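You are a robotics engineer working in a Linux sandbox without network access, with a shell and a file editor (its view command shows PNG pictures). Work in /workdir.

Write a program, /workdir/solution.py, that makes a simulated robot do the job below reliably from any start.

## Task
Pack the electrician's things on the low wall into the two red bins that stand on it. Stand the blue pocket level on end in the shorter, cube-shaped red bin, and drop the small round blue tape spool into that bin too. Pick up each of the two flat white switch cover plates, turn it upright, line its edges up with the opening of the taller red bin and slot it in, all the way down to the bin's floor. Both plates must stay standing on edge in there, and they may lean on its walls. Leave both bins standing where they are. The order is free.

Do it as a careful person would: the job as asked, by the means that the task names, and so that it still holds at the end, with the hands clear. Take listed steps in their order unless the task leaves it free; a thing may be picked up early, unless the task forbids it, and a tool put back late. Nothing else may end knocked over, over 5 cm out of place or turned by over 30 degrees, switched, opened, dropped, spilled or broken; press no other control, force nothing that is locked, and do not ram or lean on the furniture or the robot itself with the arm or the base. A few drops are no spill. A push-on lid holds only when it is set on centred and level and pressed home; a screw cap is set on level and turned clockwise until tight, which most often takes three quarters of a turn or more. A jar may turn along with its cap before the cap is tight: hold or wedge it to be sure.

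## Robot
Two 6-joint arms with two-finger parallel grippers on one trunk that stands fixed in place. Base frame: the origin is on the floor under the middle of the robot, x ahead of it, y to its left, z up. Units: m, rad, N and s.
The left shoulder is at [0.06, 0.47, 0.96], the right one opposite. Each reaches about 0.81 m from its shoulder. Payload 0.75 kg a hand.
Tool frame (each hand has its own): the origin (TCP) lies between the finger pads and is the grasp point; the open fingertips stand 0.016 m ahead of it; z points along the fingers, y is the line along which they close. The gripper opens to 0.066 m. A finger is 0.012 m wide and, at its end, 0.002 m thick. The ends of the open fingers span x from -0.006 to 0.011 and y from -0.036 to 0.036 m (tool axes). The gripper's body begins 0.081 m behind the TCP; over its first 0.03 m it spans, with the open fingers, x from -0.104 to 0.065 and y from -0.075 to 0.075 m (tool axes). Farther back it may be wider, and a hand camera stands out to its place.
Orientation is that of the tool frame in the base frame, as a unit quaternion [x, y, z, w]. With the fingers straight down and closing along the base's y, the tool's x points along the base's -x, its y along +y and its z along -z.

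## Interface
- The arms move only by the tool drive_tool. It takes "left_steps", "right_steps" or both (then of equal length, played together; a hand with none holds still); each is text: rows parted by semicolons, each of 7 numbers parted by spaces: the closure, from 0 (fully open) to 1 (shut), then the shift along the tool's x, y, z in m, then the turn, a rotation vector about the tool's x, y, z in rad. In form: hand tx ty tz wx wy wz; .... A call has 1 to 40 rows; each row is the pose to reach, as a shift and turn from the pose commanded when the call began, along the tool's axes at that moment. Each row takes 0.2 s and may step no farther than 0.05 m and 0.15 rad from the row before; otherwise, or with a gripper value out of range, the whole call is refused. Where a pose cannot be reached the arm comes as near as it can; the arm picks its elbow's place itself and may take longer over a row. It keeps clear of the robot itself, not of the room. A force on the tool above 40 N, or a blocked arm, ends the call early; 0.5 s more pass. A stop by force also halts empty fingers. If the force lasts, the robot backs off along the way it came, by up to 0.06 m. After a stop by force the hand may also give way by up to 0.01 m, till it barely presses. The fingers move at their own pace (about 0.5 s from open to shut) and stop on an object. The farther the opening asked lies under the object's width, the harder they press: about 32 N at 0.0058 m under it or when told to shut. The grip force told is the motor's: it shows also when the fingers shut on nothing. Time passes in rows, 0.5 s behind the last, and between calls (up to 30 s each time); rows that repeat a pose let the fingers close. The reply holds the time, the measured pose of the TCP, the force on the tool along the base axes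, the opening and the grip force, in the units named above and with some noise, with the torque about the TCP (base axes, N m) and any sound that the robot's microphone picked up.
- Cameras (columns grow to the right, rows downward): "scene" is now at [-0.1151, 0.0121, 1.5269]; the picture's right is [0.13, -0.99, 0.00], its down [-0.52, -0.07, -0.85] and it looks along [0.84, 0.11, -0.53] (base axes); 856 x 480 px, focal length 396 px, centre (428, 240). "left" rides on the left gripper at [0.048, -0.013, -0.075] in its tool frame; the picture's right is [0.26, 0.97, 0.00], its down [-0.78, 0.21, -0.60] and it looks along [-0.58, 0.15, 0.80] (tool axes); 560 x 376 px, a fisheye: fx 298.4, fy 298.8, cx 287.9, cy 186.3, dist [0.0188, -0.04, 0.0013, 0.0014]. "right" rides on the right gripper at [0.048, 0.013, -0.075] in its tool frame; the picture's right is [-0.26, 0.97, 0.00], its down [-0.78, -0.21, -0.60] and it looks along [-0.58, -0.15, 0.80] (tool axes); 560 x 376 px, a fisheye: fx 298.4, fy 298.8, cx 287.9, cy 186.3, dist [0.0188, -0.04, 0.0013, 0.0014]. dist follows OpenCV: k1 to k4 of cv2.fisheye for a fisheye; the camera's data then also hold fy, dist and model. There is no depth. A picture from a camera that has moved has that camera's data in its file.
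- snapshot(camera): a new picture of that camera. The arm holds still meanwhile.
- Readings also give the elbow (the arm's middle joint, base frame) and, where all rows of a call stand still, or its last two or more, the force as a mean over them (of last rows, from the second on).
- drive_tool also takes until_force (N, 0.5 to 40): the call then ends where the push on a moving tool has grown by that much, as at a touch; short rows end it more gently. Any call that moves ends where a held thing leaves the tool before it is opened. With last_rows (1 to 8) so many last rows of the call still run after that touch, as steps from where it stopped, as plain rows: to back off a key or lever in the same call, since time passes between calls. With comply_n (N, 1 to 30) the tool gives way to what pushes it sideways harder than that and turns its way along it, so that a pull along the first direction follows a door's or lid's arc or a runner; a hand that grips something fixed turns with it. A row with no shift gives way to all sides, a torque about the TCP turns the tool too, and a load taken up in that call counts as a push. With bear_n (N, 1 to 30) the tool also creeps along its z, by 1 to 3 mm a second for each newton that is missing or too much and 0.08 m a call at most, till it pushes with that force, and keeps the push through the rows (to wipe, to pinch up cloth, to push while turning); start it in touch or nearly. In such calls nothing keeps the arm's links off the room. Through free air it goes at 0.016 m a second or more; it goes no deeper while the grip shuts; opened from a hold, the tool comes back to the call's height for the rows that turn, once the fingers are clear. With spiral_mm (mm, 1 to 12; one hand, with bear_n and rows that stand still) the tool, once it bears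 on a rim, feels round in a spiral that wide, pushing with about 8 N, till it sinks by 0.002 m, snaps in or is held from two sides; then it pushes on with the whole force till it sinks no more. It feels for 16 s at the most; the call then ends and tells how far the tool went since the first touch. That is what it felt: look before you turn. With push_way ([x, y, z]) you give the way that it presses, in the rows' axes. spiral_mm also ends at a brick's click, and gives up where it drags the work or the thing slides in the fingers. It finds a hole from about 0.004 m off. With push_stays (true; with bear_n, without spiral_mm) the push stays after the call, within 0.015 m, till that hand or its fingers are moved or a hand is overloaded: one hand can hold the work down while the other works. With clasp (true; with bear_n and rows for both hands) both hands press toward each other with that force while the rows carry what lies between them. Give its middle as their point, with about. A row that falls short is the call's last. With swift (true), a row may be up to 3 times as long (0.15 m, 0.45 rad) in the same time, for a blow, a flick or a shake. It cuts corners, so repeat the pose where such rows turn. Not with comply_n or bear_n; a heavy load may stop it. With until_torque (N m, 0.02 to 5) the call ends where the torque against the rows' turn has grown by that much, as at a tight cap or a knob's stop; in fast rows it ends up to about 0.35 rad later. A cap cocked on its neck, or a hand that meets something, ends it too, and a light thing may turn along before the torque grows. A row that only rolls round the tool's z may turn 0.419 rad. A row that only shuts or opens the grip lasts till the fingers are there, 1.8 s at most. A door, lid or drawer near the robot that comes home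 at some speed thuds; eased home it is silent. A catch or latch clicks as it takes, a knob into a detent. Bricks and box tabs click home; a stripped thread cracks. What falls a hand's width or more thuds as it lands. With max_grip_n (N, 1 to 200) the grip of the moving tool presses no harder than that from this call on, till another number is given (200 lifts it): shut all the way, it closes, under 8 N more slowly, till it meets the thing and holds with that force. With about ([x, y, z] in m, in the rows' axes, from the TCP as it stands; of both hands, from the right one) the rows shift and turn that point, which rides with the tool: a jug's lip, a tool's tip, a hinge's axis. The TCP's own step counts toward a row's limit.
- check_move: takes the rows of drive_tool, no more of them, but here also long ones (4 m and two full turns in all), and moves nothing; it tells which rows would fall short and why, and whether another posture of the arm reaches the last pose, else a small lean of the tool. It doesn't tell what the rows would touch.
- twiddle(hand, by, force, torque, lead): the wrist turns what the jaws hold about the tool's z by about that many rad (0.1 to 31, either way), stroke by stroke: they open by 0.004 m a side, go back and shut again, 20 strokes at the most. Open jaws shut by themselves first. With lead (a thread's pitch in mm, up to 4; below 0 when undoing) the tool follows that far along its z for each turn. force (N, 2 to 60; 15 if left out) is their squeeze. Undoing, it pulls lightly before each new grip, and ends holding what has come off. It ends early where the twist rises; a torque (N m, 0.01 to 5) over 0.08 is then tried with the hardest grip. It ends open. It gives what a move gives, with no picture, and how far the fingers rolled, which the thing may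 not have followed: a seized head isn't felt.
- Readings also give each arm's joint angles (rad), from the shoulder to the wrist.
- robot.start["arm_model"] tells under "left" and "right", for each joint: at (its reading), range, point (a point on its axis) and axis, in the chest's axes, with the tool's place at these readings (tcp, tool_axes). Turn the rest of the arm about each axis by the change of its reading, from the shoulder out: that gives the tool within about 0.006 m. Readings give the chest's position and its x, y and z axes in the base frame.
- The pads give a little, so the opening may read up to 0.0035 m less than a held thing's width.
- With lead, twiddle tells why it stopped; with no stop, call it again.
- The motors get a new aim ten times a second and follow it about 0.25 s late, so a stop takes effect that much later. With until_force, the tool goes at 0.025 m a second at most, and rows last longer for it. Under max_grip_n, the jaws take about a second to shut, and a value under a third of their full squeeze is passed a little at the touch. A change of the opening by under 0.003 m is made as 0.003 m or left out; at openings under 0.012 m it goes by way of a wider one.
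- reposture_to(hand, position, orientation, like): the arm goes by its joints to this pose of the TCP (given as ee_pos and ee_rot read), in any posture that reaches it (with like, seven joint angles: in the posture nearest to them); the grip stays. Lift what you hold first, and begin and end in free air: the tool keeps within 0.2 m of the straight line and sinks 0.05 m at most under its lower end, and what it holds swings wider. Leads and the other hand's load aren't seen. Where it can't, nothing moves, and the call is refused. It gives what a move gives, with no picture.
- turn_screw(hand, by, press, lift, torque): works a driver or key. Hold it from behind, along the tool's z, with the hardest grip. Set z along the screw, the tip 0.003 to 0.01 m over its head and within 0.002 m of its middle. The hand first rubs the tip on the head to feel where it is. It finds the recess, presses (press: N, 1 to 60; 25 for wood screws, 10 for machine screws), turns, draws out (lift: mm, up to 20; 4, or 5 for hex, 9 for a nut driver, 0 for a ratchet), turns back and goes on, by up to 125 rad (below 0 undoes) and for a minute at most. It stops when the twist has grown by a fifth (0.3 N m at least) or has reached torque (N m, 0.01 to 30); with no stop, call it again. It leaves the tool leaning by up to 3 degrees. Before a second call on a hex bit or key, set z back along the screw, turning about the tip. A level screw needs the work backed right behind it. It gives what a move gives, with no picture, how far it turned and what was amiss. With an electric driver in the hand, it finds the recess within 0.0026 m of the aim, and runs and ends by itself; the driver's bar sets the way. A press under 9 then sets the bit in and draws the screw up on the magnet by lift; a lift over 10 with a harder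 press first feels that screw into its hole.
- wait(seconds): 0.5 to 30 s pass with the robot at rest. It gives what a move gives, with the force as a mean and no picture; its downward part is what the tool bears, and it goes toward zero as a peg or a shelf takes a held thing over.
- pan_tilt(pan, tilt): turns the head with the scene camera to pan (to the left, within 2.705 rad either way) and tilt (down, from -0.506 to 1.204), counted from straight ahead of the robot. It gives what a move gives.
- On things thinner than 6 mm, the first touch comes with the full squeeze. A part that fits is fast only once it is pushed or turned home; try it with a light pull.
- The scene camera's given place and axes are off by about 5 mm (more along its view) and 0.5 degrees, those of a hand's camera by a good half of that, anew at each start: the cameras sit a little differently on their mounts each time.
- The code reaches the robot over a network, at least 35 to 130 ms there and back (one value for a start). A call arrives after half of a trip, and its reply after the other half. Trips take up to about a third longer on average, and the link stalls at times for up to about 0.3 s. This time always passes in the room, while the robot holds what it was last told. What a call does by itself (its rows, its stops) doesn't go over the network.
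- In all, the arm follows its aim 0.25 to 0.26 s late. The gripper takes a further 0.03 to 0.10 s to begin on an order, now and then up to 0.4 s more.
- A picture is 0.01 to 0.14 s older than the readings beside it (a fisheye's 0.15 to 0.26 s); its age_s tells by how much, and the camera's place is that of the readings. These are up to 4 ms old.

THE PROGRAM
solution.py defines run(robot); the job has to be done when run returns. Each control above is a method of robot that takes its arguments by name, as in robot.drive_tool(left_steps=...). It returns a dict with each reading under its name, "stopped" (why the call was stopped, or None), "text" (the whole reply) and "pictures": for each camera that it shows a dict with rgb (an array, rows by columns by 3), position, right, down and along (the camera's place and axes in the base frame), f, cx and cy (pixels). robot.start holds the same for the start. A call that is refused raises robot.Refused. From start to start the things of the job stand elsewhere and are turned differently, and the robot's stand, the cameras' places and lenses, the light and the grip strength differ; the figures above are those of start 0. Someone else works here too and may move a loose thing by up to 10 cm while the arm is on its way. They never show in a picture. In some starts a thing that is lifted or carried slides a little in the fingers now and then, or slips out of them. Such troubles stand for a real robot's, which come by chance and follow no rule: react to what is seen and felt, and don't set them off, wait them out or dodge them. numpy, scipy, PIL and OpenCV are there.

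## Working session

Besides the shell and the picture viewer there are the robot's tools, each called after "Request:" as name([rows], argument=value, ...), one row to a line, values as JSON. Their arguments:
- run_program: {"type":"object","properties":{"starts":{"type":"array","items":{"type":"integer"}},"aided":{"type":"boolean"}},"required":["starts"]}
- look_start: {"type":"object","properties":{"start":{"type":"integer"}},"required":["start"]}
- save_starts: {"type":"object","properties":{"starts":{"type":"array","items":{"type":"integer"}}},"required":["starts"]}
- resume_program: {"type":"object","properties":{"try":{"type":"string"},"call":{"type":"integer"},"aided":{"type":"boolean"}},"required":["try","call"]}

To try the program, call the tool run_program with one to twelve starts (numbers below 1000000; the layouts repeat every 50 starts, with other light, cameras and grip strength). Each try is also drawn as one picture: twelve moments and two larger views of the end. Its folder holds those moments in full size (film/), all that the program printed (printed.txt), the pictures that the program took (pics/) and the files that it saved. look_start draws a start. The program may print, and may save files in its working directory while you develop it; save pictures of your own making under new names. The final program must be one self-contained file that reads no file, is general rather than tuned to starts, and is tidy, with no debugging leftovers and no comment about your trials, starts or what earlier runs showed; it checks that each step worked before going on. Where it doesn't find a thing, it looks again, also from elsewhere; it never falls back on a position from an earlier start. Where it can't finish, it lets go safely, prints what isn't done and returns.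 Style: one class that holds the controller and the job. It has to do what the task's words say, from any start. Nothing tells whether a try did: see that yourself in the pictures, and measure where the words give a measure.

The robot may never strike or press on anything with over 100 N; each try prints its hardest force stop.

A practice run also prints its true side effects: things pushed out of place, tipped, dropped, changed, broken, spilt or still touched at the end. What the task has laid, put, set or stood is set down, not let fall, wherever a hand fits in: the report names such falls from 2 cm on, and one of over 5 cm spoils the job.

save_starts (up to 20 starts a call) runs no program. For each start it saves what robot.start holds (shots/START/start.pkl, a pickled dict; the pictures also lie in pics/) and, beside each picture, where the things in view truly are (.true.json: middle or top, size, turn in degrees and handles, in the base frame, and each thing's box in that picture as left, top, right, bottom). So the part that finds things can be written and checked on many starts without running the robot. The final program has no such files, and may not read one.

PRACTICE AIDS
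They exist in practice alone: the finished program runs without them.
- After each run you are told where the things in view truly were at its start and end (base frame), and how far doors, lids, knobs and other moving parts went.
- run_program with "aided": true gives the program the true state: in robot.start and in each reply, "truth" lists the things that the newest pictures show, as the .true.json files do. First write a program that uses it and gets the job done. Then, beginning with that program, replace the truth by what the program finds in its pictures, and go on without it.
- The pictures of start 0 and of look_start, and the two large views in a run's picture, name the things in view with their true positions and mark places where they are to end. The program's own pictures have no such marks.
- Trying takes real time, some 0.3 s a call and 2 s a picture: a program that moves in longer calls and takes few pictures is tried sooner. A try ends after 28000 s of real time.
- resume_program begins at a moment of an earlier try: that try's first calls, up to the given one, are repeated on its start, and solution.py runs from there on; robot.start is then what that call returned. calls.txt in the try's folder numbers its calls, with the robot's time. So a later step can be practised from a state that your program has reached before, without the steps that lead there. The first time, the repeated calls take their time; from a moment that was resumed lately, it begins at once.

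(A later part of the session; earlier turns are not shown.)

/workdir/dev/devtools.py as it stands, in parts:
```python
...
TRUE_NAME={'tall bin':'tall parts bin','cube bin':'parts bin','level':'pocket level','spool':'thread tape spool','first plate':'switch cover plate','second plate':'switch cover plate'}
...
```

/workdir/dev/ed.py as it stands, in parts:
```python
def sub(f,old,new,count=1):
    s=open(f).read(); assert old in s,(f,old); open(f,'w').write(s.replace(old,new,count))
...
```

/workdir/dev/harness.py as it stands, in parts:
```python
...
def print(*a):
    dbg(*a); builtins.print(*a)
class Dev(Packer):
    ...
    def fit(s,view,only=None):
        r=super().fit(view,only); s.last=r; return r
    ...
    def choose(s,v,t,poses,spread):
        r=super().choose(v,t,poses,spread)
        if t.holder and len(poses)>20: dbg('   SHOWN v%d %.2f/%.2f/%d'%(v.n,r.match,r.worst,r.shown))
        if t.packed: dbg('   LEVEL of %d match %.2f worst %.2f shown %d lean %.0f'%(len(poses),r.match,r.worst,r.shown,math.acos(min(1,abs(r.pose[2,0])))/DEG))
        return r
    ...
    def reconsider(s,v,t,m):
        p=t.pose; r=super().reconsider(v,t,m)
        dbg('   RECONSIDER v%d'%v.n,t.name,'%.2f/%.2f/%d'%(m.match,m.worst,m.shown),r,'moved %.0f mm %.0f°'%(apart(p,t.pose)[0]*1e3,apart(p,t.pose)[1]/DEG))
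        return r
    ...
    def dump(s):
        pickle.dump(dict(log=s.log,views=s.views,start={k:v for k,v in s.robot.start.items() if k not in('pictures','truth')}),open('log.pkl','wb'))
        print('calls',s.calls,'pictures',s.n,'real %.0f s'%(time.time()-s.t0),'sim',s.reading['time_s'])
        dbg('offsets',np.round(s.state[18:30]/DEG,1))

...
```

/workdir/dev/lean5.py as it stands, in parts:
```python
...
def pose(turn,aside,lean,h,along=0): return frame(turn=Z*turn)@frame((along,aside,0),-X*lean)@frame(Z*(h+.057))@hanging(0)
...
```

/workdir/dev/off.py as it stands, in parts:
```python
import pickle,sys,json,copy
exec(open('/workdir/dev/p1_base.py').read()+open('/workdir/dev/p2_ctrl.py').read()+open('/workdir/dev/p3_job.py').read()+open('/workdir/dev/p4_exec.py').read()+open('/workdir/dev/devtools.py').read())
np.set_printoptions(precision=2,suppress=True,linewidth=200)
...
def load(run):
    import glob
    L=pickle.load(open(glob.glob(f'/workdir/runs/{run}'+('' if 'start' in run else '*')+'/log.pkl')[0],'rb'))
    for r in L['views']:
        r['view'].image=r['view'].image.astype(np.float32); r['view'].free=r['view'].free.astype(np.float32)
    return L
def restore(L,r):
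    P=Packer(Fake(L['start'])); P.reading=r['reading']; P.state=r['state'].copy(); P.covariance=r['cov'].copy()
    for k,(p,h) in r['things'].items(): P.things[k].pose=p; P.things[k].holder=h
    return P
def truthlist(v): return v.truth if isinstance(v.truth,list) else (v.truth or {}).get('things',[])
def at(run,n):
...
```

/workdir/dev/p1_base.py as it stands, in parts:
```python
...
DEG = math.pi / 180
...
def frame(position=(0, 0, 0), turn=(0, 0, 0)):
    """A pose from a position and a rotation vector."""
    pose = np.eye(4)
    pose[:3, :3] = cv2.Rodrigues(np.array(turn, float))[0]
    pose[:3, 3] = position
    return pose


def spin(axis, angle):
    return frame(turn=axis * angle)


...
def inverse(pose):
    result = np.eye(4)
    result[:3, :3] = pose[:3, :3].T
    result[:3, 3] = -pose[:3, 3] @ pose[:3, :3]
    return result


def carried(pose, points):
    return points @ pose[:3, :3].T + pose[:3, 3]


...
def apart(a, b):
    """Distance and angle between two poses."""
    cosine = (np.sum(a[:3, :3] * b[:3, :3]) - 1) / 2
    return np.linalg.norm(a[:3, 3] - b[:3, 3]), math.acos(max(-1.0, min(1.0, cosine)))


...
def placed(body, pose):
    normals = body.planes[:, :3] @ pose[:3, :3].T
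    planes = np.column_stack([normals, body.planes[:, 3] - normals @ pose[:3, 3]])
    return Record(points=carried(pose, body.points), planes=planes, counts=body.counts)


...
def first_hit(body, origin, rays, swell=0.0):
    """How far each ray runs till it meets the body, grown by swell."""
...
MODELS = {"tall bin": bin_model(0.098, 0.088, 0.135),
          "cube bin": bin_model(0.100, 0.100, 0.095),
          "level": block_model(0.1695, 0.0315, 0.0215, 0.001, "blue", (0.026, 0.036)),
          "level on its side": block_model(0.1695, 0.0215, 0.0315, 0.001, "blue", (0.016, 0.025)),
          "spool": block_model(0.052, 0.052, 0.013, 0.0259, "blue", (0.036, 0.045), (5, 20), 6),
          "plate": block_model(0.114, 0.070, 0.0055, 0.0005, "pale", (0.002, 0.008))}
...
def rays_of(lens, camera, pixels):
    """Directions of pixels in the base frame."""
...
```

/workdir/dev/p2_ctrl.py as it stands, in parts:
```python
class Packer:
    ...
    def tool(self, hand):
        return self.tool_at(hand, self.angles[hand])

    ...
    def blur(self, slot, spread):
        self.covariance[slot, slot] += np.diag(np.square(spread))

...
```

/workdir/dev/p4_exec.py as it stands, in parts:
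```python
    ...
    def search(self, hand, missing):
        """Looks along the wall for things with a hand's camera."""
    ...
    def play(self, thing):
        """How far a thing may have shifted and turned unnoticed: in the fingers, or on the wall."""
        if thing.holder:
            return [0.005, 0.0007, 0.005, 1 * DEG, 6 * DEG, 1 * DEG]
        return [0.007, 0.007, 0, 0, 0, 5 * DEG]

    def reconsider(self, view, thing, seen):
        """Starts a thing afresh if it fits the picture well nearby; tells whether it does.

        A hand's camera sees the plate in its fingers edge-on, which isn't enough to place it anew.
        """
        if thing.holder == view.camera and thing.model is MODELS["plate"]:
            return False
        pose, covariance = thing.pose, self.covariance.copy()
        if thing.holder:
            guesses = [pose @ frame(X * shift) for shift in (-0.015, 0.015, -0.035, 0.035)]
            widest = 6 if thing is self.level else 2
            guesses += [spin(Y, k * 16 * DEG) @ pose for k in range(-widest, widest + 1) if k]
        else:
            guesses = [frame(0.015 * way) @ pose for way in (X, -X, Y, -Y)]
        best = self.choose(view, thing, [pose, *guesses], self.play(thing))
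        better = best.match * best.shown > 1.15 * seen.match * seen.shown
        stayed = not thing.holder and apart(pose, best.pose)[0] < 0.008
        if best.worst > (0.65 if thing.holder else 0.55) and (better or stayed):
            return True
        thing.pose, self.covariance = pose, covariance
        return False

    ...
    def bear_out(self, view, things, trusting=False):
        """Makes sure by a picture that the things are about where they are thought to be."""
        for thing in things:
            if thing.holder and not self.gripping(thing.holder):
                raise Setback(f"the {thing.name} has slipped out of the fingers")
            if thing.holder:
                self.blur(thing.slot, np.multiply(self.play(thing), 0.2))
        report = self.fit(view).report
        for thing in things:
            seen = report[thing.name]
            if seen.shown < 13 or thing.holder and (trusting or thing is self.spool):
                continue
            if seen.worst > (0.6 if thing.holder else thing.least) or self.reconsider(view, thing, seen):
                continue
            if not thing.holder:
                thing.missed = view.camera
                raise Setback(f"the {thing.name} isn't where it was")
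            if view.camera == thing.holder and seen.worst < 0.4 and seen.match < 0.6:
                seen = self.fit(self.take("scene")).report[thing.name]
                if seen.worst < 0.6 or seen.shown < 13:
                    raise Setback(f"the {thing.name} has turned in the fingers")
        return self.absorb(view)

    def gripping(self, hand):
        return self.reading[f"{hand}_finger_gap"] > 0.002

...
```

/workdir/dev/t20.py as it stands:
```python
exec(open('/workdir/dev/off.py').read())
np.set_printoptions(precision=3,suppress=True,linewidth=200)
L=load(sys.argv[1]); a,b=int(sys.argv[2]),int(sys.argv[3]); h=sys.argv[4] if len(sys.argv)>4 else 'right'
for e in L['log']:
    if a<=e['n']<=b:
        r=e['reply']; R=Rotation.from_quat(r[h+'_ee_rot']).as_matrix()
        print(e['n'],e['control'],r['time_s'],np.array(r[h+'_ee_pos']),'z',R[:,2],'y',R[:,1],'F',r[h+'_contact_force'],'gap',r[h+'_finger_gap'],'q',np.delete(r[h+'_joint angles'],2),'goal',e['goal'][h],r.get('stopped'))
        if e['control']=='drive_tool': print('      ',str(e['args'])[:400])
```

View /tmp/a.png

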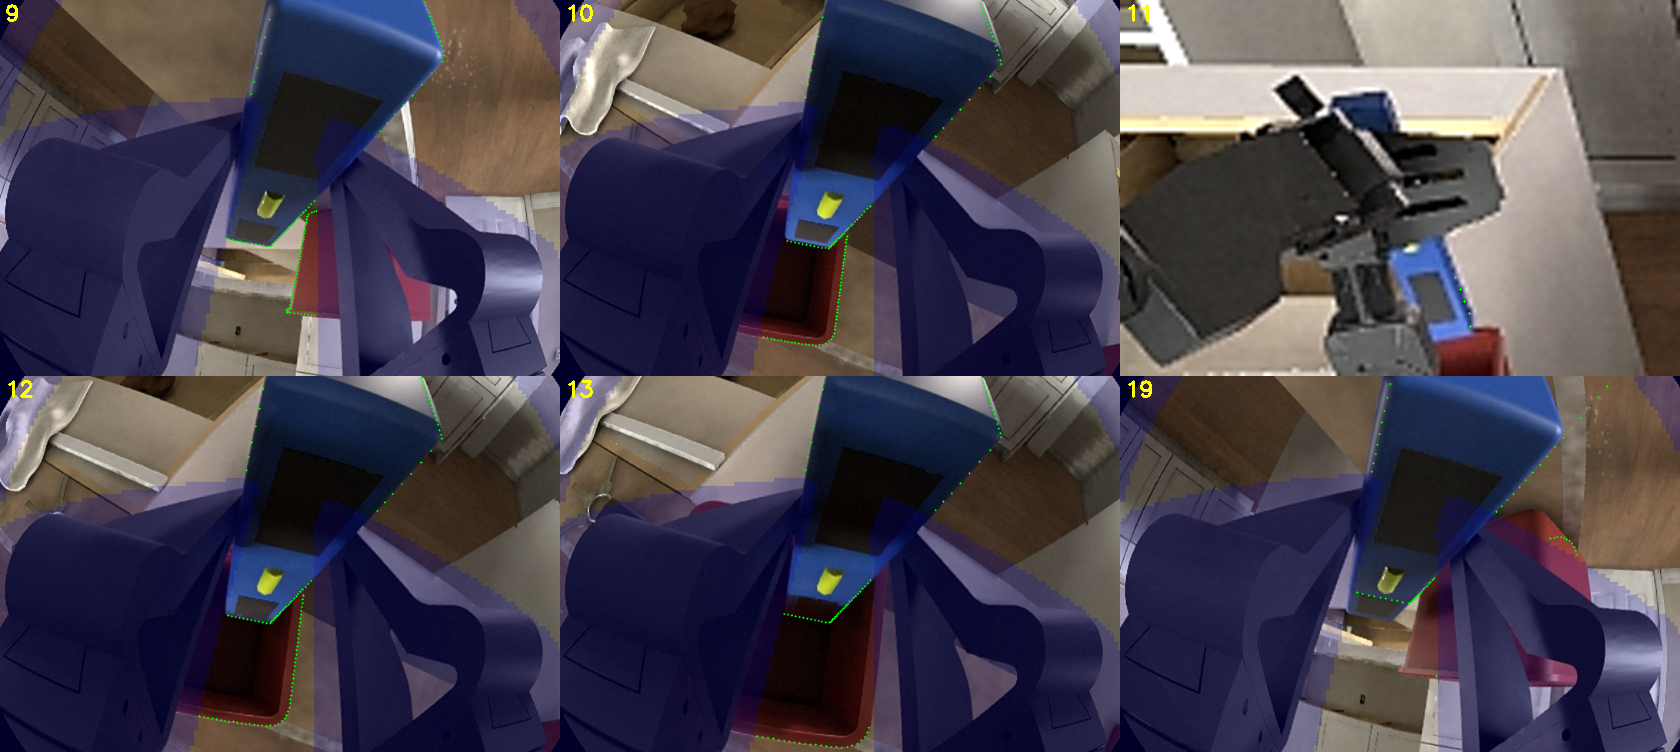

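```bash
cd /workdir/runs/043_start84; cut -c1-200 debug.txt | sed -n '128,185p' | sed 's/ spoo [^;]*;//; s/ tall [^;]*;//; s/ wall [^;]*;//'
```

```text
 v69 c319 left sur 6 cube 0.98/78 (0,8,0,0°); leve 0.91/96 (-0,9,-0,0°);
  PLAN level 0.1s ('cl 0.0127', array([ 0.58,  0.67,  1.02, -0.4 ,  1.42,  1.57]), '', '', '')
   c320 gap 0.066 -> 0.0660
 v70 c324 left sur 1 cube 0.88/91 (0,8,0,0°); leve 0.79/127 (-1,8,-0,0°);
 v71 c327 left sur 0 cube 0.86/87 (-0,8,0,0°); leve 0.88/121 (-1,8,-0,-0°);
 v72 c330 left sur 1 cube 0.86/76 (-0,9,0,0°); leve 0.91/112 (-1,8,-0,-0°);
   c331 gap 0.000 -> 0.0313
 v73 c334 left sur 2 cube 0.86/44 (-1,9,0,0°); leve 0.99/66 (-1,8,-0,-1°);
  PLAN cube bin 0.0s ('cl 0.0137', array([ 0.37,  0.12,  1.61, -0.9 ,  0.81, -1.83]), '', '', '')
   ROUTE [(585, 269, 1007), (586, 284, 1048), (587, 299, 1064), (588, 314, 1074), (589, 329, 1082), (590, 344, 1086), (591, 359, 1087), (592, 374, 1085), (593, 389, 1070)]
   RECONSIDER v74 level 0.80/0.43/68 False moved 0 mm 0°
 v74 c345 left sur 4 cube 0.98/54 (-0,9,0,-0°); leve 0.43/68 (-1,11,0,-17°);
 v75 c347 scene sur 1 cube 0.80/29 (-0,9,0,-0°);
   RECONSIDER v76 level 0.83/0.44/66 False moved 0 mm 0°
 v76 c351 left sur 0 cube 0.98/53 (-0,9,0,-0°); leve 0.44/66 (-1,10,0,-16°);
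   RECONSIDER v77 level 0.76/0.37/46 True moved 41 mm 2°
 v77 c354 left sur 1 cube 0.99/25 (-1,8,0,-0°); leve 0.79/51 (-0,10,41,35°);
Setback: the level has met something on its way down
 v78 c367 scene sur 0 cube 0.87/29 (-2,8,0,1°);
  PLAN cube bin 0.0s None
Setback: the left hand finds no way to reach the cube bin
 v79 c372 scene sur 0 cube 0.87/30 (-2,8,0,0°);
  PLAN cube bin 0.0s None
Setback: the left hand finds no way to reach the cube bin
 v80 c377 scene sur 0 cube 0.87/30 (-2,8,0,0°);
  PLAN cube bin 0.0s None
Setback: the left hand finds no way to reach the cube bin
 v81 c382 scene sur 1 cube 0.76/32 (-2,10,0,0°);
  PLAN cube bin 0.0s None
Setback: the left hand finds no way to reach the cube bin
 v82 c387 scene sur 1 cube 0.63/33 (-2,10,0,0°);
  PLAN level 0.0s ('cl 0.0150', array([ 0.5 ,  0.69,  1.04, -0.44,  1.33,  1.51]), '', '', '')
   ROUTE [(586, 379, 1103), (585, 364, 1099), (584, 349, 1088), (584, 334, 1069), (583, 319, 1044), (582, 305, 1011), (581, 290, 970), (580, 275, 922)]
   SOUND 395 ['heard: thud']
 v83 c396 left sur 9 cube 0.00/56; leve 0.74/51 (-28,-22,-0,1°);
   release left at [0.586  0.2795 0.8951] err [-0.4 -2.  -0.9] 0.5° F [4.7, -2.9, 3.9] gap 0.0313
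   c399 gap 0.056 -> 0.0561
 v84 c402 left sur 3 cube 0.00/91; leve 0.77/100 (-31,-27,-0,-0°);
  PLAN spool 0.0s ('cl 0.0100', array([ 0.64,  0.66,  1.03,  0.12,  1.09, -0.01]), '', '', '')
   c403 gap 0.066 -> 0.0660
 v85 c407 left sur 18 leve 0.00/32 (-33,-29,-0,-0°);
 v86 c410 left sur 2 leve 0.00/22 (-33,-29,-0,-0°);
 v87 c413 left sur 2
   c414 gap 0.000 -> 0.0412
   c415 gap 0.000 -> 0.0407
 v88 c418 left sur 2 leve 0.00/4 (-33,-29,-0,-0°);
  PLAN cube bin 0.3s ('cl 0.0064', array([ 0.11,  0.37,  1.2 ,  0.12,  1.36, -0.01]), '', '', '')
   ROUTE [(541, 92, 913), (544, 168, 983), (547, 245, 1006), (549, 321, 1015), (552, 398, 1001)]
   RECONSIDER v89 cube bin 0.04/0.01/54 False moved 0 mm 0°
Setback: the cube bin isn't where it was
 v90 c429 scene sur 0 leve 0.80/35 (-0,8,-0,-0°);
 v91 c432 scene sur 4 leve 0.79/36 (-0,7,-0,0°);
 v92 c435 scene sur 10 leve 0.75/34 (2,6,-0,-0°);
 v93 c438 scene sur 2 leve 0.80/35 (1,6,-0,-0°);
 v94 c442 right sur 6
 v95 c446 right sur 1
 v96 c449 right sur 2
  PLAN spool 0.0s ('cl 0.0132', array([ 0.63,  0.76,  0.84,  0.13,  1.2 , -0.01]), '', '', '')
```

```bash
cd /workdir/runs; grep -A1 -E "RECONSIDER v[0-9]+ level" */debug.txt | grep -v "^--" | sed 's/debug.txt//; s/ spoo [^;]*;//; s/ tall [^;]*;//; s/ wall [^;]*;//; s/ cube [^;]*;//; s/ firs [^;]*;//; s/ seco [^;]*;//' | cut -c1-150 | awk '/True/{print; getline; print}' | head -90; grep -E "RECONSIDER v[0-9]+ level" */debug.txt | grep -c False; ls -d */ | wc -l; ls */log.pkl | wc -l; du -sh .
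```

```text
021_start12/:   RECONSIDER v10 level 0.71/0.29/74 True moved 9 mm 3°
021_start12/- v10 c39 left sur 7 leve 0.65/106 (-8,-0,-0,6°);
021_start12/:   RECONSIDER v11 level 0.57/0.13/106 True moved 14 mm 1°
021_start12/- v11 c48 left sur 6 leve 0.66/108 (-8,0,-12,52°);
021_start7/:   RECONSIDER v14 level 0.66/0.23/86 True moved 4 mm 1°
021_start7/- v14 c55 left sur 1 leve 0.76/102 (0,2,0,-2°);
022_start24/:   RECONSIDER v10 level 0.75/0.45/93 True moved 6 mm 1°
022_start24/- v10 c41 left sur 1 leve 0.80/108 (0,2,-3,57°);
023_start18/:   RECONSIDER v10 level 0.71/0.37/95 True moved 5 mm 1°
023_start18/- v10 c37 left sur 2 leve 0.82/95 (3,-3,-4,-27°);
023_start20/:   RECONSIDER v12 level 0.83/0.58/96 True moved 6 mm 0°
023_start20/- v12 c44 left sur 0 leve 0.78/109 (10,2,-6,25°);
023_start22/:   RECONSIDER v16 level 0.63/0.23/66 True moved 6 mm 1°
023_start22/- v16 c65 left sur 3 leve 0.98/76 (4,11,-1,28°);
023_start28/:   RECONSIDER v6 level 0.76/0.18/128 True moved 15 mm 2°
023_start28/- v06 c19 left sur 9 leve 0.78/143 (-10,12,-0,2°);
025_start18/:   RECONSIDER v10 level 0.70/0.33/95 True moved 4 mm 2°
025_start18/- v10 c38 left sur 2 leve 0.81/96 (2,-4,-6,-39°);
025_start20/:   RECONSIDER v10 level 0.74/0.43/101 True moved 9 mm 1°
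025_start20/- v10 c39 left sur 0 leve 0.78/107 (9,1,-7,68°);
025_start25/:   RECONSIDER v6 level 0.13/0.04/160 True moved 30 mm 1°
025_start25/- v06 c21 left sur 6 leve 0.94/138 (6,2,-0,1°);
025_start28/:   RECONSIDER v6 level 0.78/0.15/132 True moved 13 mm 1°
025_start28/- v06 c20 left sur 33 leve 0.64/144 (-5,2,-0,1°);
025_start28/:   RECONSIDER v11 level 0.69/0.16/69 True moved 7 mm 4°
025_start28/- v11 c40 left sur 3 leve 0.95/87 (-4,-2,-2,12°);
027_start106/:   RECONSIDER v7 level 0.00/0.00/140 True moved 31 mm 1°
027_start106/- v07 c24 left sur 2 leve 0.96/145 (3,11,-0,-0°);
027_start107/:   RECONSIDER v9 level 0.44/0.33/112 True moved 13 mm 11°
027_start107/- v09 c31 left sur 0 leve 0.97/108 (4,1,1,-0°);
027_start110/:   RECONSIDER v23 level 0.74/0.27/82 True moved 9 mm 5°
027_start110/- v23 c100 left sur 1 leve 0.71/101 (8,3,-8,2°);
028_start116/:   RECONSIDER v10 level 0.63/0.23/70 True moved 4 mm 1°
028_start116/- v10 c43 left sur 1 leve 0.98/72 (6,2,0,6°);
028_start23/:   RECONSIDER v10 level 0.74/0.48/101 True moved 6 mm 1°
028_start23/- v10 c39 left sur 8 leve 0.79/105 (-4,-0,-10,-36°);
028_start23/:   RECONSIDER v11 level 0.25/0.09/14 True moved 7 mm 1°
028_start23/- v11 c41 scene sur 1 leve 0.91/17 (-5,1,-1,-11°);
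028_start23/:   RECONSIDER v12 level 0.68/0.38/106 True moved 8 mm 1°
028_start23/- v12 c45 left sur 0 leve 0.80/108 (-6,0,-9,65°);
028_start27/:   RECONSIDER v13 level 0.61/0.13/49 True moved 5 mm 1°
028_start27/- v13 c51 left sur 3 leve 0.59/81 (2,13,1,-25°);
033_start120/:   RECONSIDER v10 level 0.85/0.44/138 True moved 7 mm 0°
033_start120/- v10 c36 left sur 1 leve 0.70/160 (8,3,-0,-0°);
033_start120/:   RECONSIDER v17 level 0.77/0.47/78 True moved 3 mm 1°
033_start120/- v17 c72 left sur 0 leve 0.78/90 (9,9,-7,28°);
033_start120/:   RECONSIDER v18 level 0.48/0.23/21 True moved 12 mm 1°
033_start120/- v18 c74 scene sur 1 leve 0.92/18 (3,9,4,42°);
033_start120/:   RECONSIDER v19 level 0.81/0.43/72 True moved 16 mm 2°
033_start120/- v19 c83 left sur 1 leve 0.85/101 (9,10,-6,-30°);
033_start124/:   RECONSIDER v10 level 0.72/0.37/102 True moved 7 mm 1°
033_start124/- v10 c45 left sur 0 leve 0.78/104 (-1,5,-5,44°);
033_start125/:   RECONSIDER v14 level 0.84/0.46/53 True moved 4 mm 0°
033_start125/- v14 c51 left sur 0 leve 0.68/61 (1,2,-6,57°);
034_start124/:   RECONSIDER v10 level 0.71/0.39/104 True moved 7 mm 1°
034_start124/- v10 c44 left sur 0 leve 0.77/104 (-1,6,-6,37°);
034_start124/:   RECONSIDER v11 level 0.66/0.57/20 True moved 6 mm 0°
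034_start124/- v11 c46 scene sur 1 leve 0.82/21 (-3,7,1,62°);
035_start153/:   RECONSIDER v5 level 0.80/0.18/92 True moved 4 mm 1°
035_start153/-   RECONSIDER v5 cube bin 0.51/0.41/132 False moved 0 mm 0°
035_start155/:   RECONSIDER v10 level 0.80/0.49/82 True moved 6 mm 1°
035_start155/- v10 c39 left sur 0 leve 0.81/104 (3,1,-5,-34°);
035_start160/:   RECONSIDER v16 level 0.75/0.29/92 True moved 8 mm 2°
035_start160/- v16 c69 left sur 0 leve 0.79/113 (4,2,-7,2°);
036_start163/:   RECONSIDER v10 level 0.63/0.19/89 True moved 16 mm 3°
036_start163/- v10 c41 left sur 0 leve 0.71/107 (6,-0,-9,5°);
036_start163/:   RECONSIDER v11 level 0.40/0.13/25 True moved 9 mm 0°
036_start163/- v11 c43 scene sur 1 leve 0.87/24 (2,1,2,12°);
036_start168/:   RECONSIDER v6 level 0.01/0.00/160 True moved 29 mm 0°
036_start168/- v06 c21 left sur 8 leve 0.86/160 (8,2,-0,1°);
036_start169/:   RECONSIDER v10 level 0.79/0.39/75 True moved 10 mm 3°
036_start169/- v10 c40 left sur 0 leve 0.77/109 (-4,2,-6,4°);
037_start163/:   RECONSIDER v10 level 0.61/0.19/90 True moved 12 mm 1°
037_start163/- v10 c41 left sur 1 leve 0.76/106 (6,-0,-8,29°);
037_start163/:   RECONSIDER v11 level 0.72/0.59/27 True moved 11 mm 1°
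037_start163/- v11 c43 scene sur 1 leve 0.89/27 (1,1,2,68°);
037_start163/:   RECONSIDER v12 level 0.79/0.57/103 True moved 11 mm 1°
037_start163/- v12 c47 left sur 0 leve 0.76/107 (6,0,-9,16°);
037_start174/:   RECONSIDER v10 level 0.46/0.19/92 True moved 14 mm 3°
037_start174/- v10 c44 left sur 2 leve 0.74/107 (-1,4,-9,0°);
037_start174/:   RECONSIDER v11 level 0.40/0.15/20 True moved 10 mm 0°
037_start174/- v11 c46 scene sur 1 leve 0.90/19 (-4,4,1,10°);
037_start174/:   RECONSIDER v12 level 0.77/0.50/105 True moved 9 mm 1°
037_start174/- v12 c52 left sur 0 leve 0.75/108 (-2,3,-9,72°);
037_start176/:   RECONSIDER v6 level 0.77/0.32/140 True moved 2 mm 0°
037_start176/- v06 c22 left sur 6 leve 0.87/137 (-3,7,-0,0°);
037_start213/:   RECONSIDER v10 level 0.78/0.41/89 True moved 4 mm 1°
037_start213/- v10 c37 left sur 1 leve 0.80/102 (5,-1,-3,-38°);
037_start220/:   RECONSIDER v11 level 0.77/0.53/93 True moved 5 mm 1°
037_start220/- v11 c44 left sur 6 leve 0.81/114 (10,-2,-6,-16°);
47
195
174
28G	.
```

```bash
cd /workdir/dev; df -h /workdir | tail -1; cat > t80.py <<'E'
exec(open('/workdir/dev/off.py').read())
import glob,os
out=[]
for f in sorted(glob.glob('/workdir/runs/0[2-9]*/log.pkl')):
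    run=f.split('/')[-2]
    if int(run[:3])<25: continue
    try: L=pickle.load(open(f,'rb'))
    except Exception as e: print(run,'ERR',e); continue
    seq=None
    for r in L['views']:
        v=r['view']; p,h=r['things']['level']
        if h!='left': seq=None; continue
        if v.camera!='left' or r['reading']['left_finger_gap']<.01: continue
        if seq is None: seq=[]; out.append((run,seq))
        seq.append(dict(n=r['n'],image=np.clip(v.image,0,255).astype(np.uint8),free=(v.free>.99),lens=v.lens,mount=v.mount,err=r['state'][6:12].copy(),pose=p.copy()))
pickle.dump(out,open('/tmp/levels.pkl','wb')); print(len(out),sum(len(s) for _,s in out))
E
time python3 t80.py
```

```text
/dev/vda        252G   30G   53G  36% /
123 496
real	0m10.968s
user	0m5.445s
sys	0m4.405s
```

```bash
cd /workdir/dev; cat > t81.py <<'E'
exec(open('/workdir/dev/off.py').read())
D=pickle.load(open('/tmp/levels.pkl','rb'))
def mask_of(d):
    cam=d['mount']@frame(d['err'][:3],d['err'][3:])
    h,w=d['image'].shape[:2]; grid=np.dstack(np.meshgrid(np.arange(1.5,w,4),np.arange(1.5,h,4)))
    rays=rays_of(d['lens'],cam,grid.reshape(-1,2))
    hit=np.isfinite(first_hit(placed(MODELS['level'].body,d['pose']),cam[:3,3],rays,-0.001))
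    return (cv2.resize(hit.reshape(grid.shape[:2]).astype(np.float32),(w,h))>.99)
def feat(d,s=2):
    im=np.log(d['image'].astype(np.float32)[...,2]+10)
    g=cv2.GaussianBlur(im,None,s)
    return cv2.Sobel(g,-1,0,1)
res=[]
for run,seq in D:
    if len(seq)<2: continue
    m=mask_of(seq[0])&seq[0]['free']
    a=feat(seq[0])
    row=[]
    for d in seq[1:]:
        b=feat(d); mm=m&d['free']
        x,y=a[mm],b[mm]; c=float(x@y/np.sqrt((x@x)*(y@y)))
        row.append(c); res.append((c,run,d['n'],seq[0],d))
res.sort(key=lambda r:r[0])
print([(round(r[0],2),r[1],r[2]) for r in res[:60]])
print(np.percentile([r[0] for r in res],[5,10,25,50,75]))
ims=[]
seen=set()
for c,run,n,a,b in res:
    if run in seen: continue
    seen.add(run)
    if len(ims)>=15: break
    im=np.hstack([a['image'][:300,180:480],b['image'][:300,180:480]])[...,::-1].copy(); im=cv2.resize(im,(480,240))
    cv2.putText(im,'%s %d %.2f'%(run,n,c),(3,230),0,.6,(0,255,255),2); ims.append(im)
cv2.imwrite('/tmp/a.png',np.vstack([np.hstack(ims[i:i+3]) for i in range(0,len(ims),3)]))
E
python3 t81.py
```

```text
[(0.13, '025_start20', 15), (0.13, '034_start123', 12), (0.14, '025_start20', 14), (0.14, '041_start101', 21), (0.14, '041_start101', 16), (0.14, '025_start28', 13), (0.15, '041_start101', 18), (0.15, '041_start101', 20), (0.15, '025_start28', 11), (0.15, '034_start123', 13), (0.15, '033_start128', 10), (0.16, '025_start28', 15), (0.19, '040_start101', 10), (0.19, '040_start101', 12), (0.19, '037_start174', 12), (0.19, '035_start154', 10), (0.2, '037_start174', 10), (0.2, '043_start88', 10), (0.2, '043_start84', 83), (0.2, '035_start154', 12), (0.2, '041_start37', 10), (0.21, '035_start160', 21), (0.21, '025_start22', 21), (0.21, '025_start28', 16), (0.21, '041_start37', 12), (0.21, '033_start128', 12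), (0.22, '027_start110', 25), (0.22, '035_start160', 20), (0.22, '034_start27', 10), (0.22, '027_start110', 23), (0.22, '035_start160', 18), (0.22, '035_start160', 16), (0.23, '041_start37', 14), (0.23, '025_start22', 23), (0.23, '043_start88', 12), (0.23, '034_start27', 13), (0.25, '037_start174', 13), (0.25, '027_start110', 27), (0.26, '035_start157', 12), (0.26, '033_start120', 24), (0.26, '025_start29', 10), (0.26, '037_start163', 13), (0.26, '034_start27', 12), (0.26, '035_start157', 10), (0.27, '033_start120', 23), (0.28, '025_start20', 10), (0.29, '025_start29', 12), (0.29, '037_start163', 10), (0.29, '033_start120', 21), (0.29, '036_start169', 14), (0.3, '033_start27', 16), (0.3, '033_start128', 13), (0.3, '028_start113', 12), (0.3, '035_start154', 13), (0.3, '036_start169', 10), (0.3, '025_start20', 12), (0.31, '036_start170', 15), (0.31, '036_start169', 15), (0.31, '027_start107', 10), (0.31, '040_start101', 13)]
[0.2  0.25 0.48 0.78 0.83]
```

View /tmp/a.png

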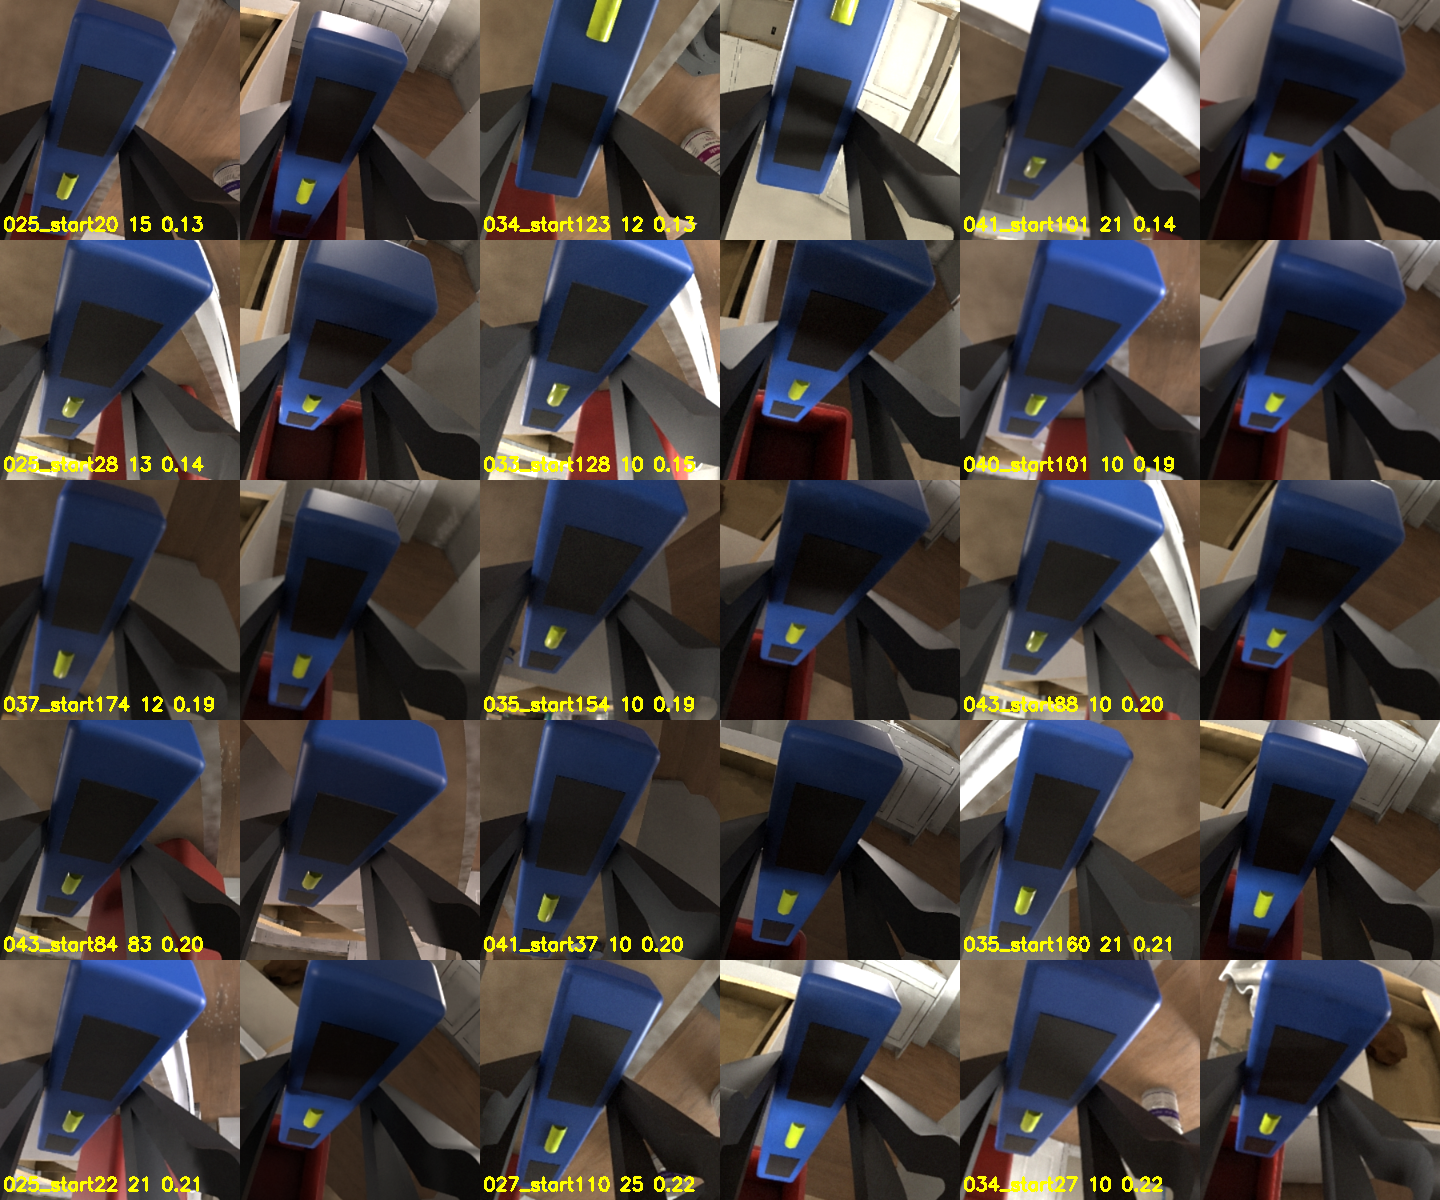

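```bash
cd /workdir/dev; cat > t82.py <<'E'
exec(open('/workdir/dev/off.py').read())
import glob,os
rows=[]
for f in sorted(glob.glob('/workdir/runs/0[2-9]*/log.pkl')):
    run=f.split('/')[-2]
    if int(run[:3])<21: continue
    L=pickle.load(open(f,'rb')); ref=None
    for r in L['views']:
        v=r['view']; p,h=r['things']['level']
        if h!='left': ref=None; continue
        if r['reading']['left_finger_gap']<.01: continue
        tl=truthlist(v)
        tr=[k for k in tl if k['name']==TRUE_NAME['level'] and 'centre' in k]
        cb=[k for k in tl if k['name']==TRUE_NAME['cube bin'] and 'centre' in k]
        if not tr or r['things']['cube bin'][0] is None: continue
        P=restore(L,r); P.angles=v.joints
        if cb: off=r['things']['cube bin'][0][:3,3]-np.array(cb[0]['centre'])
        elif ref is None: continue
        c=carried(inverse(P.tool('left')),np.array(tr[0]['centre'])+off)
        if ref is None: ref=c; p0=p
        d=p0[:3,:3].T@(c-ref); e=p[:3,:3].T@(c-p[:3,3])
        rows.append((np.linalg.norm(d),run,r['n'],v.camera,d*1e3,e*1e3,apart(p0,p)[1]/DEG))
rows.sort(key=lambda r:-r[0])
seen=set()
for r in rows:
    if r[1] in seen: continue
    seen.add(r[1])
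    if len(seen)<25: print(r[1:4],'true shift',r[4].round(),'est err',r[5].round(),'est turn %.0f'%r[6])
print(len(seen))
E
python3 t82.py
```

```text
('043_start84', 19, 'left') true shift [23. 30.  1.] est err [67. 28.  4.] est turn 2
('021_start6', 12, 'scene') true shift [-2.  2. 19.] est err [-2.  1. 18.] est turn 4
('021_start12', 11, 'left') true shift [12. -5. -1.] est err [ 3. -3.  3.] est turn 5
('023_start28', 14, 'left') true shift [9. 6. 3.] est err [7. 1. 3.] est turn 1
('023_start15', 10, 'left') true shift [10. -4.  0.] est err [ 6. -4. -0.] est turn 0
('021_start9', 12, 'scene') true shift [  1.  -3. -10.] est err [ 2. -3.  0.] est turn 7
('033_start120', 23, 'left') true shift [10.  1. -1.] est err [-0. -2.  2.] est turn 0
('028_start115', 10, 'left') true shift [-5. -4. -8.] est err [-7. -3. -9.] est turn 3
('028_start23', 10, 'left') true shift [-9. -3. -0.] est err [-8. -4. -0.] est turn 5
('025_start28', 15, 'left') true shift [ 5. -1. -8.] est err [ 0. -0. -0.] est turn 5
('025_start20', 14, 'left') true shift [9. 0. 1.] est err [1. 1. 3.] est turn 0
('022_start12', 10, 'left') true shift [ 2. -7.  2.] est err [ 1. -6.  2.] est turn 2
('036_start163', 15, 'left') true shift [ 7.  2. -4.] est err [ 1.  1. -0.] est turn 6
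('023_start21', 10, 'left') true shift [ 1.  5. -5.] est err [-1.  4. -4.] est turn 1
('021_start13', 10, 'left') true shift [-4. -5. -2.] est err [ 0. -6. -3.] est turn 1
('034_start123', 13, 'left') true shift [ 5.  3. -4.] est err [3. 3. 1.] est turn 4
('037_start174', 11, 'scene') true shift [ 6. -1. -3.] est err [-8. -0.  2.] est turn 3
('028_start116', 11, 'scene') true shift [ 4. -1. -5.] est err [ 0. -0. -1.] est turn 1
('041_start101', 21, 'left') true shift [ 2.  0. -7.] est err [ 0.  1. -1.] est turn 5
('033_start124', 19, 'left') true shift [ 7. -0. -1.] est err [-0. -1.  2.] est turn 1
('041_start66', 16, 'left') true shift [-5. -4. -3.] est err [-4. -4. -3.] est turn 1
('035_start151', 11, 'scene') true shift [-7.  1. -1.] est err [-7.  1.  3.] est turn 1
('023_start27', 16, 'left') true shift [ 0.  3. -6.] est err [ 1.  4. -5.] est turn 0
('037_start175', 15, 'left') true shift [-2. -5. -3.] est err [ 1. -5. -1.] est turn 4
147
```

```bash
cd /workdir/dev; for f in p1_base p2_ctrl p3_job p4_exec; do cp $f.py bak/${f}_c10.py; done; cat ed.py; python3 t20.py 043_start84 172 184 right | grep -v "^   " | cut -c1-250; cat > t83.py <<'E'
exec(open('/workdir/dev/off.py').read())
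import glob,re
# all reconsiderations of held things: match before, and how far they moved
for f in sorted(glob.glob('/workdir/runs/0[2-9]*/debug.txt')):
    t=open(f).read().split('\n')
    for i,l in enumerate(t):
        m=re.search(r'RECONSIDER v(\d+) (\w+ plate) (\S+) True moved (\d+) mm (\d+)',l)
        if m and 'scene' in t[i+1] and (int(m[4])>12 or int(m[5])>8): print(f.split('/')[-2],l.strip())
E
python3 t83.py
```

```text
def sub(f,old,new,count=1):
    s=open(f).read(); assert old in s,(f,old); open(f,'w').write(s.replace(old,new,count))
def cut(f,a,b,new):
    s=open(f).read(); i=s.index(a); j=s.index(b,i) if b else len(s); open(f,'w').write(s[:i]+new+s[j:])
172 drive_tool 202.4 [ 0.573 -0.089  1.017] z [ 0.219  0.43  -0.876] y [ 0.922 -0.385  0.042] F [-26.8, -17.3, -9.0] gap 0.0044 q [0.562 0.843 0.468 0.255 1.391 2.529] goal [0.564 0.852 0.456 0.26  1.397 2.527] None
173 drive_tool 204.2 [ 0.575 -0.087  0.985] z [ 0.193  0.415 -0.889] y [ 0.926 -0.376  0.026] F [-17.3, -11.3, -2.7] gap 0.0044 q [0.564 0.873 0.511 0.257 1.354 2.508] goal [0.565 0.87  0.517 0.26  1.353 2.514] None
174 drive_tool 206.6 [ 0.575 -0.087  0.985] z [ 0.196  0.415 -0.889] y [ 0.926 -0.377  0.028] F [3.0, 2.2, 1.4] gap 0.0133 q [0.564 0.873 0.513 0.257 1.353 2.508] goal [0.565 0.87  0.517 0.26  1.353 2.514] None
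175 drive_tool 207.7 [ 0.573 -0.087  0.993] z [ 0.207  0.427 -0.88 ] y [ 0.926 -0.376  0.035] F [-28.4, -18.0, -8.1] gap 0.0133 q [0.564 0.831 0.571 0.264 1.318 2.498] goal [0.557 0.662 0.788 0.31  1.096 2.415] stopped in row 3 (right hand): the forc
176 reposture_to 208.8 [ 0.573 -0.086  1.004] z [ 0.242  0.456 -0.857] y [ 0.927 -0.37   0.066] F [-20.2, -12.0, -6.2] gap 0.0133 q [0.564 0.777 0.649 0.274 1.243 2.468] goal [0.562 0.772 0.653 0.277 1.238 2.473] stopped (right hand): the force on th
177 wait 210.4 [ 0.574 -0.085  1.003] z [ 0.239  0.454 -0.858] y [ 0.927 -0.369  0.064] F [-26.9, -16.1, -7.9] gap 0.0133 q [0.564 0.782 0.644 0.272 1.248 2.471] goal [0.563 0.776 0.65  0.274 1.245 2.468] None
178 drive_tool 212.0 [ 0.577 -0.083  1.026] z [ 0.313  0.511 -0.801] y [ 0.918 -0.38   0.115] F [30.5, 20.5, 6.9] gap 0.0133 q [0.559 0.698 0.759 0.304 1.112 2.429] goal [0.557 0.662 0.788 0.31  1.096 2.415] None
179 drive_tool 213.8 [ 0.545 -0.107  1.036] z [ 0.314  0.514 -0.798] y [ 0.918 -0.378  0.119] F [19.7, 12.9, 2.2] gap 0.0133 q [0.552 0.501 1.066 0.33  1.007 2.377] goal [0.549 0.473 1.074 0.335 1.006 2.367] None
180 reposture_to 215.7 [ 0.48  -0.4    1.122] z [ 0.268  0.176 -0.947] y [0.736 0.597 0.319] F [18.3, 1.3, 7.9] gap 0.0133 q [0.094 0.045 1.342 0.152 1.464 0.993] goal [0.094 0.047 1.341 0.151 1.469 0.996] None
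181 reposture_to 217.4 [ 0.267 -0.555  1.162] z [-0.022 -0.024 -0.999] y [-0.004  1.    -0.024] F [12.3, -3.3, 9.3] gap 0.0133 q [-0.361 -0.38   1.609 -0.033  1.927 -0.377] goal [-0.362 -0.38   1.609 -0.033  1.932 -0.375] None
182 pan_tilt 218.5 [ 0.265 -0.555  1.162] z [-0.03  -0.026 -0.999] y [-0.002  1.    -0.026] F [6.3, -3.0, 3.8] gap 0.0133 q [-0.363 -0.382  1.609 -0.037  1.934 -0.379] goal [-0.362 -0.38   1.609 -0.033  1.932 -0.375] None
183 wait 219.6 [ 0.265 -0.555  1.162] z [-0.032 -0.026 -0.999] y [-0.002  1.    -0.026] F [6.6, -2.2, 2.6] gap 0.0133 q [-0.361 -0.382  1.609 -0.037  1.934 -0.379] goal [-0.362 -0.38   1.609 -0.033  1.932 -0.375] None
033_start115 RECONSIDER v87 first plate 0.57/0.18/27 True moved 14 mm 2°
033_start120 RECONSIDER v103 first plate 0.46/0.29/14 True moved 14 mm 1°
035_start151 RECONSIDER v70 first plate 0.14/0.13/23 True moved 21 mm 34°
035_start160 RECONSIDER v72 first plate 0.59/0.28/20 True moved 14 mm 1°
```

```bash
cd /workdir/dev; python3 - <<'E'
from ed import *
sub('p4_exec.py','''        A hand's camera sees the plate in its fingers edge-on, which isn't enough to place it anew.
''','''        A hand's camera sees the plate in its fingers edge-on, which isn't enough to place it anew.
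        Glare and shade can hide the ends of a held thing, so it is sought farther off only if its sides don't fit.
''')
sub('p4_exec.py','''        if thing.holder:
            guesses = [pose @ frame(X * shift) for shift in (-0.015, 0.015, -0.035, 0.035)]
            widest = 6 if thing is self.level else 2
            guesses += [spin(Y, k * 16 * DEG) @ pose for k in range(-widest, widest + 1) if k]
        else:
            guesses = [frame(0.015 * way) @ pose for way in (X, -X, Y, -Y)]
''','''        if not thing.holder:
            guesses = [frame(0.015 * way) @ pose for way in (X, -X, Y, -Y)]
        elif seen.match > 0.5:
            guesses = [pose @ frame(X * shift) for shift in (-0.01, 0.01)]
        else:
            guesses = [pose @ frame(X * shift) for shift in (-0.015, 0.015, -0.035, 0.035)]
            widest = 6 if thing is self.level else 2
            guesses += [spin(Y, k * 16 * DEG) @ pose for k in range(-widest, widest + 1) if k]
''')
E
cat > t84.py <<'E'
exec(open('/workdir/dev/off.py').read())
import glob,re
# replay every look with the level in hand; compare estimate after the look with truth
rows=[]
for f in sorted(glob.glob('/workdir/runs/0[3-9]*/log.pkl')):
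    run=f.split('/')[-2]
    if int(run[:3])<33: continue
    t=open(f.replace('log.pkl','debug.txt')).read()
    ns=[int(n) for n in re.findall(r'RECONSIDER v(\d+) level',t)]
    if not ns: continue
    L=load(run)
    for n in ns:
        P,v=at(L,n)
        if not P.level.holder or v.camera!='left' or not P.gripping('left'): continue
        p0=P.level.pose.copy(); P.blur(P.level.slot,np.multiply(P.play(P.level),.2)); seen=P.fit(v).report['level']
        ok=P.reconsider(v,P.level,seen)
        tl=truthlist(v); tr=[k for k in tl if k['name']==TRUE_NAME['level'] and 'centre' in k]; cb=[k for k in tl if k['name']==TRUE_NAME['cube bin'] and 'centre' in k]
        e=None
        if tr and cb:
            c=carried(inverse(P.tool('left')),np.array(tr[0]['centre'])+P.cube.pose[:3,3]-np.array(cb[0]['centre']))
            e=[(p[:3,:3].T@(c-p[:3,3])*1e3).round() for p in (p0,P.level.pose)]
        print(run,n,'%.2f/%.2f/%d'%(seen.match,seen.worst,seen.shown),ok,'moved %.0f'%(apart(p0,P.level.pose)[0]*1e3),'err before/after',e and e[0],e and e[1])
E
time python3 t84.py
```

```text
033_start120 17 0.77/0.47/78 True moved 4 err before/after [-4. -2. -0.] [-7. -3.  1.]
033_start120 19 0.81/0.43/72 True moved 16 err before/after [ 9. -0. -4.] [-6. -0.  1.]
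033_start124 10 0.72/0.37/102 True moved 7 err before/after [ 1. -1. -2.] [-6. -1.  1.]
033_start125 11 0.85/0.57/74 True moved 5 err before/after [-2. -0.  1.] [-7.  0.  2.]
033_start125 13 0.87/0.58/75 False moved 0 err before/after [-2.  1.  3.] [-2.  1.  3.]
033_start125 14 0.84/0.46/53 False moved 0 err before/after [-2.  1.  2.] [-2.  1.  2.]
034_start124 10 0.71/0.39/104 True moved 7 err before/after [-0. -1. -2.] [-7. -1.  1.]
035_start155 10 0.80/0.49/82 True moved 6 err before/after [-0.  2.  1.] [-5.  1.  2.]
035_start157 10 0.73/0.55/103 False moved 0 err before/after [ 6.  1. -2.] [ 6.  1. -2.]
035_start157 13 0.76/0.58/81 False moved 0 err before/after [ 2.  1. -1.] [ 2.  1. -1.]
035_start160 16 0.75/0.29/92 True moved 8 err before/after [1. 0. 0.] [-8. -0.  1.]
036_start162 13 0.85/0.55/63 False moved 0 err before/after [-1.  0.  1.] [-1.  0.  1.]
036_start163 10 0.63/0.19/89 True moved 15 err before/after [ 5.  1. -3.] [-10.  -1.   0.]
036_start163 12 0.80/0.59/107 False moved 0 err before/after [ 1.  0. -1.] [ 1.  0. -1.]
036_start163 15 0.74/0.52/87 False moved 0 err before/after [ 1.  1. -0.] [ 1.  1. -0.]
036_start169 10 0.79/0.39/75 True moved 10 err before/after [ 4. -1. -1.] [-6. -2.  2.]
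037_start163 10 0.61/0.19/90 True moved 12 err before/after [ 3.  0. -2.] [-9. -1.  0.]
037_start163 12 0.79/0.57/103 True moved 11 err before/after [ 1.  0. -3.] [-9. -0.  1.]
037_start174 10 0.46/0.19/92 True moved 14 err before/after [ 3.  1. -2.] [-10.   2.   2.]
037_start174 12 0.77/0.50/105 True moved 9 err before/after [ 0. -1.  1.] [-9. -1.  2.]
037_start213 10 0.78/0.41/89 True moved 4 err before/after [ 0.  2. -0.] [-3.  2.  1.]
037_start220 11 0.77/0.53/93 True moved 6 err before/after [-1. -1.  2.] [-6. -2.  4.]
039_start37 10 0.82/0.48/84 True moved 5 err before/after [-3.  0. -0.] [-8.  0.  1.]
040_start104 10 0.67/0.25/81 True moved 12 err before/after [-5.  3.  2.] [-17.   1.   2.]
040_start137 10 0.83/0.50/86 True moved 5 err before/after [ 1. -3.  0.] [-4. -3.  2.]
040_start137 12 0.87/0.53/84 True moved 5 err before/after [-1.  0.  1.] [-5.  0.  2.]
040_start137 13 0.69/0.36/61 True moved 4 err before/after [-1.  1.  1.] [-5.  1.  0.]
040_start37 10 0.80/0.45/81 True moved 5 err before/after [-2.  1. -0.] [-6.  0.  1.]
040_start51 10 0.84/0.54/69 False moved 0 err before/after [ 0. -0. -1.] [ 0. -0. -1.]
040_start51 13 0.82/0.54/49 False moved 0 err before/after [-0.  1. -0.] [-0.  1. -0.]
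040_start54 13 0.79/0.52/48 False moved 0 err before/after [-1. -0.  1.] [-1. -0.  1.]
041_start1 10 0.83/0.58/81 False moved 0 err before/after [-1. -0. -1.] [-1. -0. -1.]
041_start1 13 0.81/0.57/62 False moved 0 err before/after [0. 1. 0.] [0. 1. 0.]
041_start101 16 0.50/0.43/69 True moved 6 err before/after [ 1.  1. -5.] [-0.  2. -0.]
041_start137 10 0.85/0.51/88 True moved 5 err before/after [ 0. -2.  0.] [-4. -1.  2.]
041_start37 10 0.73/0.40/78 False moved 0 err before/after [-3. -2. -3.] [-3. -2. -3.]
041_start37 12 0.79/0.39/81 True moved 8 err before/after [-1. -1.  1.] [-9. -1.  1.]
041_start37 14 0.78/0.38/82 True moved 7 err before/after [-2.  0.  1.] [-8. -0.  2.]
041_start37 15 0.71/0.27/61 True moved 7 err before/after [-2. -0.  1.] [-9. -0.  1.]
041_start51 10 0.86/0.56/67 False moved 0 err before/after [ 1. -0. -1.] [ 1. -0. -1.]
041_start51 13 0.83/0.56/46 False moved 0 err before/after [ 0.  1. -0.] [ 0.  1. -0.]
043_start81 10 0.82/0.52/76 True moved 4 err before/after [-3.  1.  1.] [-6.  1.  1.]
043_start83 10 0.74/0.60/87 True moved 3 err before/after [ 4. -1.  4.] [ 1. -3.  5.]
043_start84 10 0.82/0.46/65 False moved 0 err before/after [1. 2. 1.] [1. 2. 1.]
043_start84 12 0.82/0.45/65 False moved 0 err before/after [-0.  1.  1.] [-0.  1.  1.]
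043_start84 13 0.76/0.39/44 False moved 0 err before/after [-0.  0. -0.] [-0.  0. -0.]
043_start84 74 0.80/0.43/68 False moved 0 err before/after [-0.  2.  1.] [-0.  2.  1.]
043_start84 76 0.83/0.44/66 False moved 0 err before/after [-0.  1.  0.] [-0.  1.  0.]
043_start84 77 0.76/0.37/46 False moved 0 err before/after [-0.  2. -0.] [-0.  2. -0.]
real	0m17.716s
user	0m27.540s
sys	0m1.389s
```

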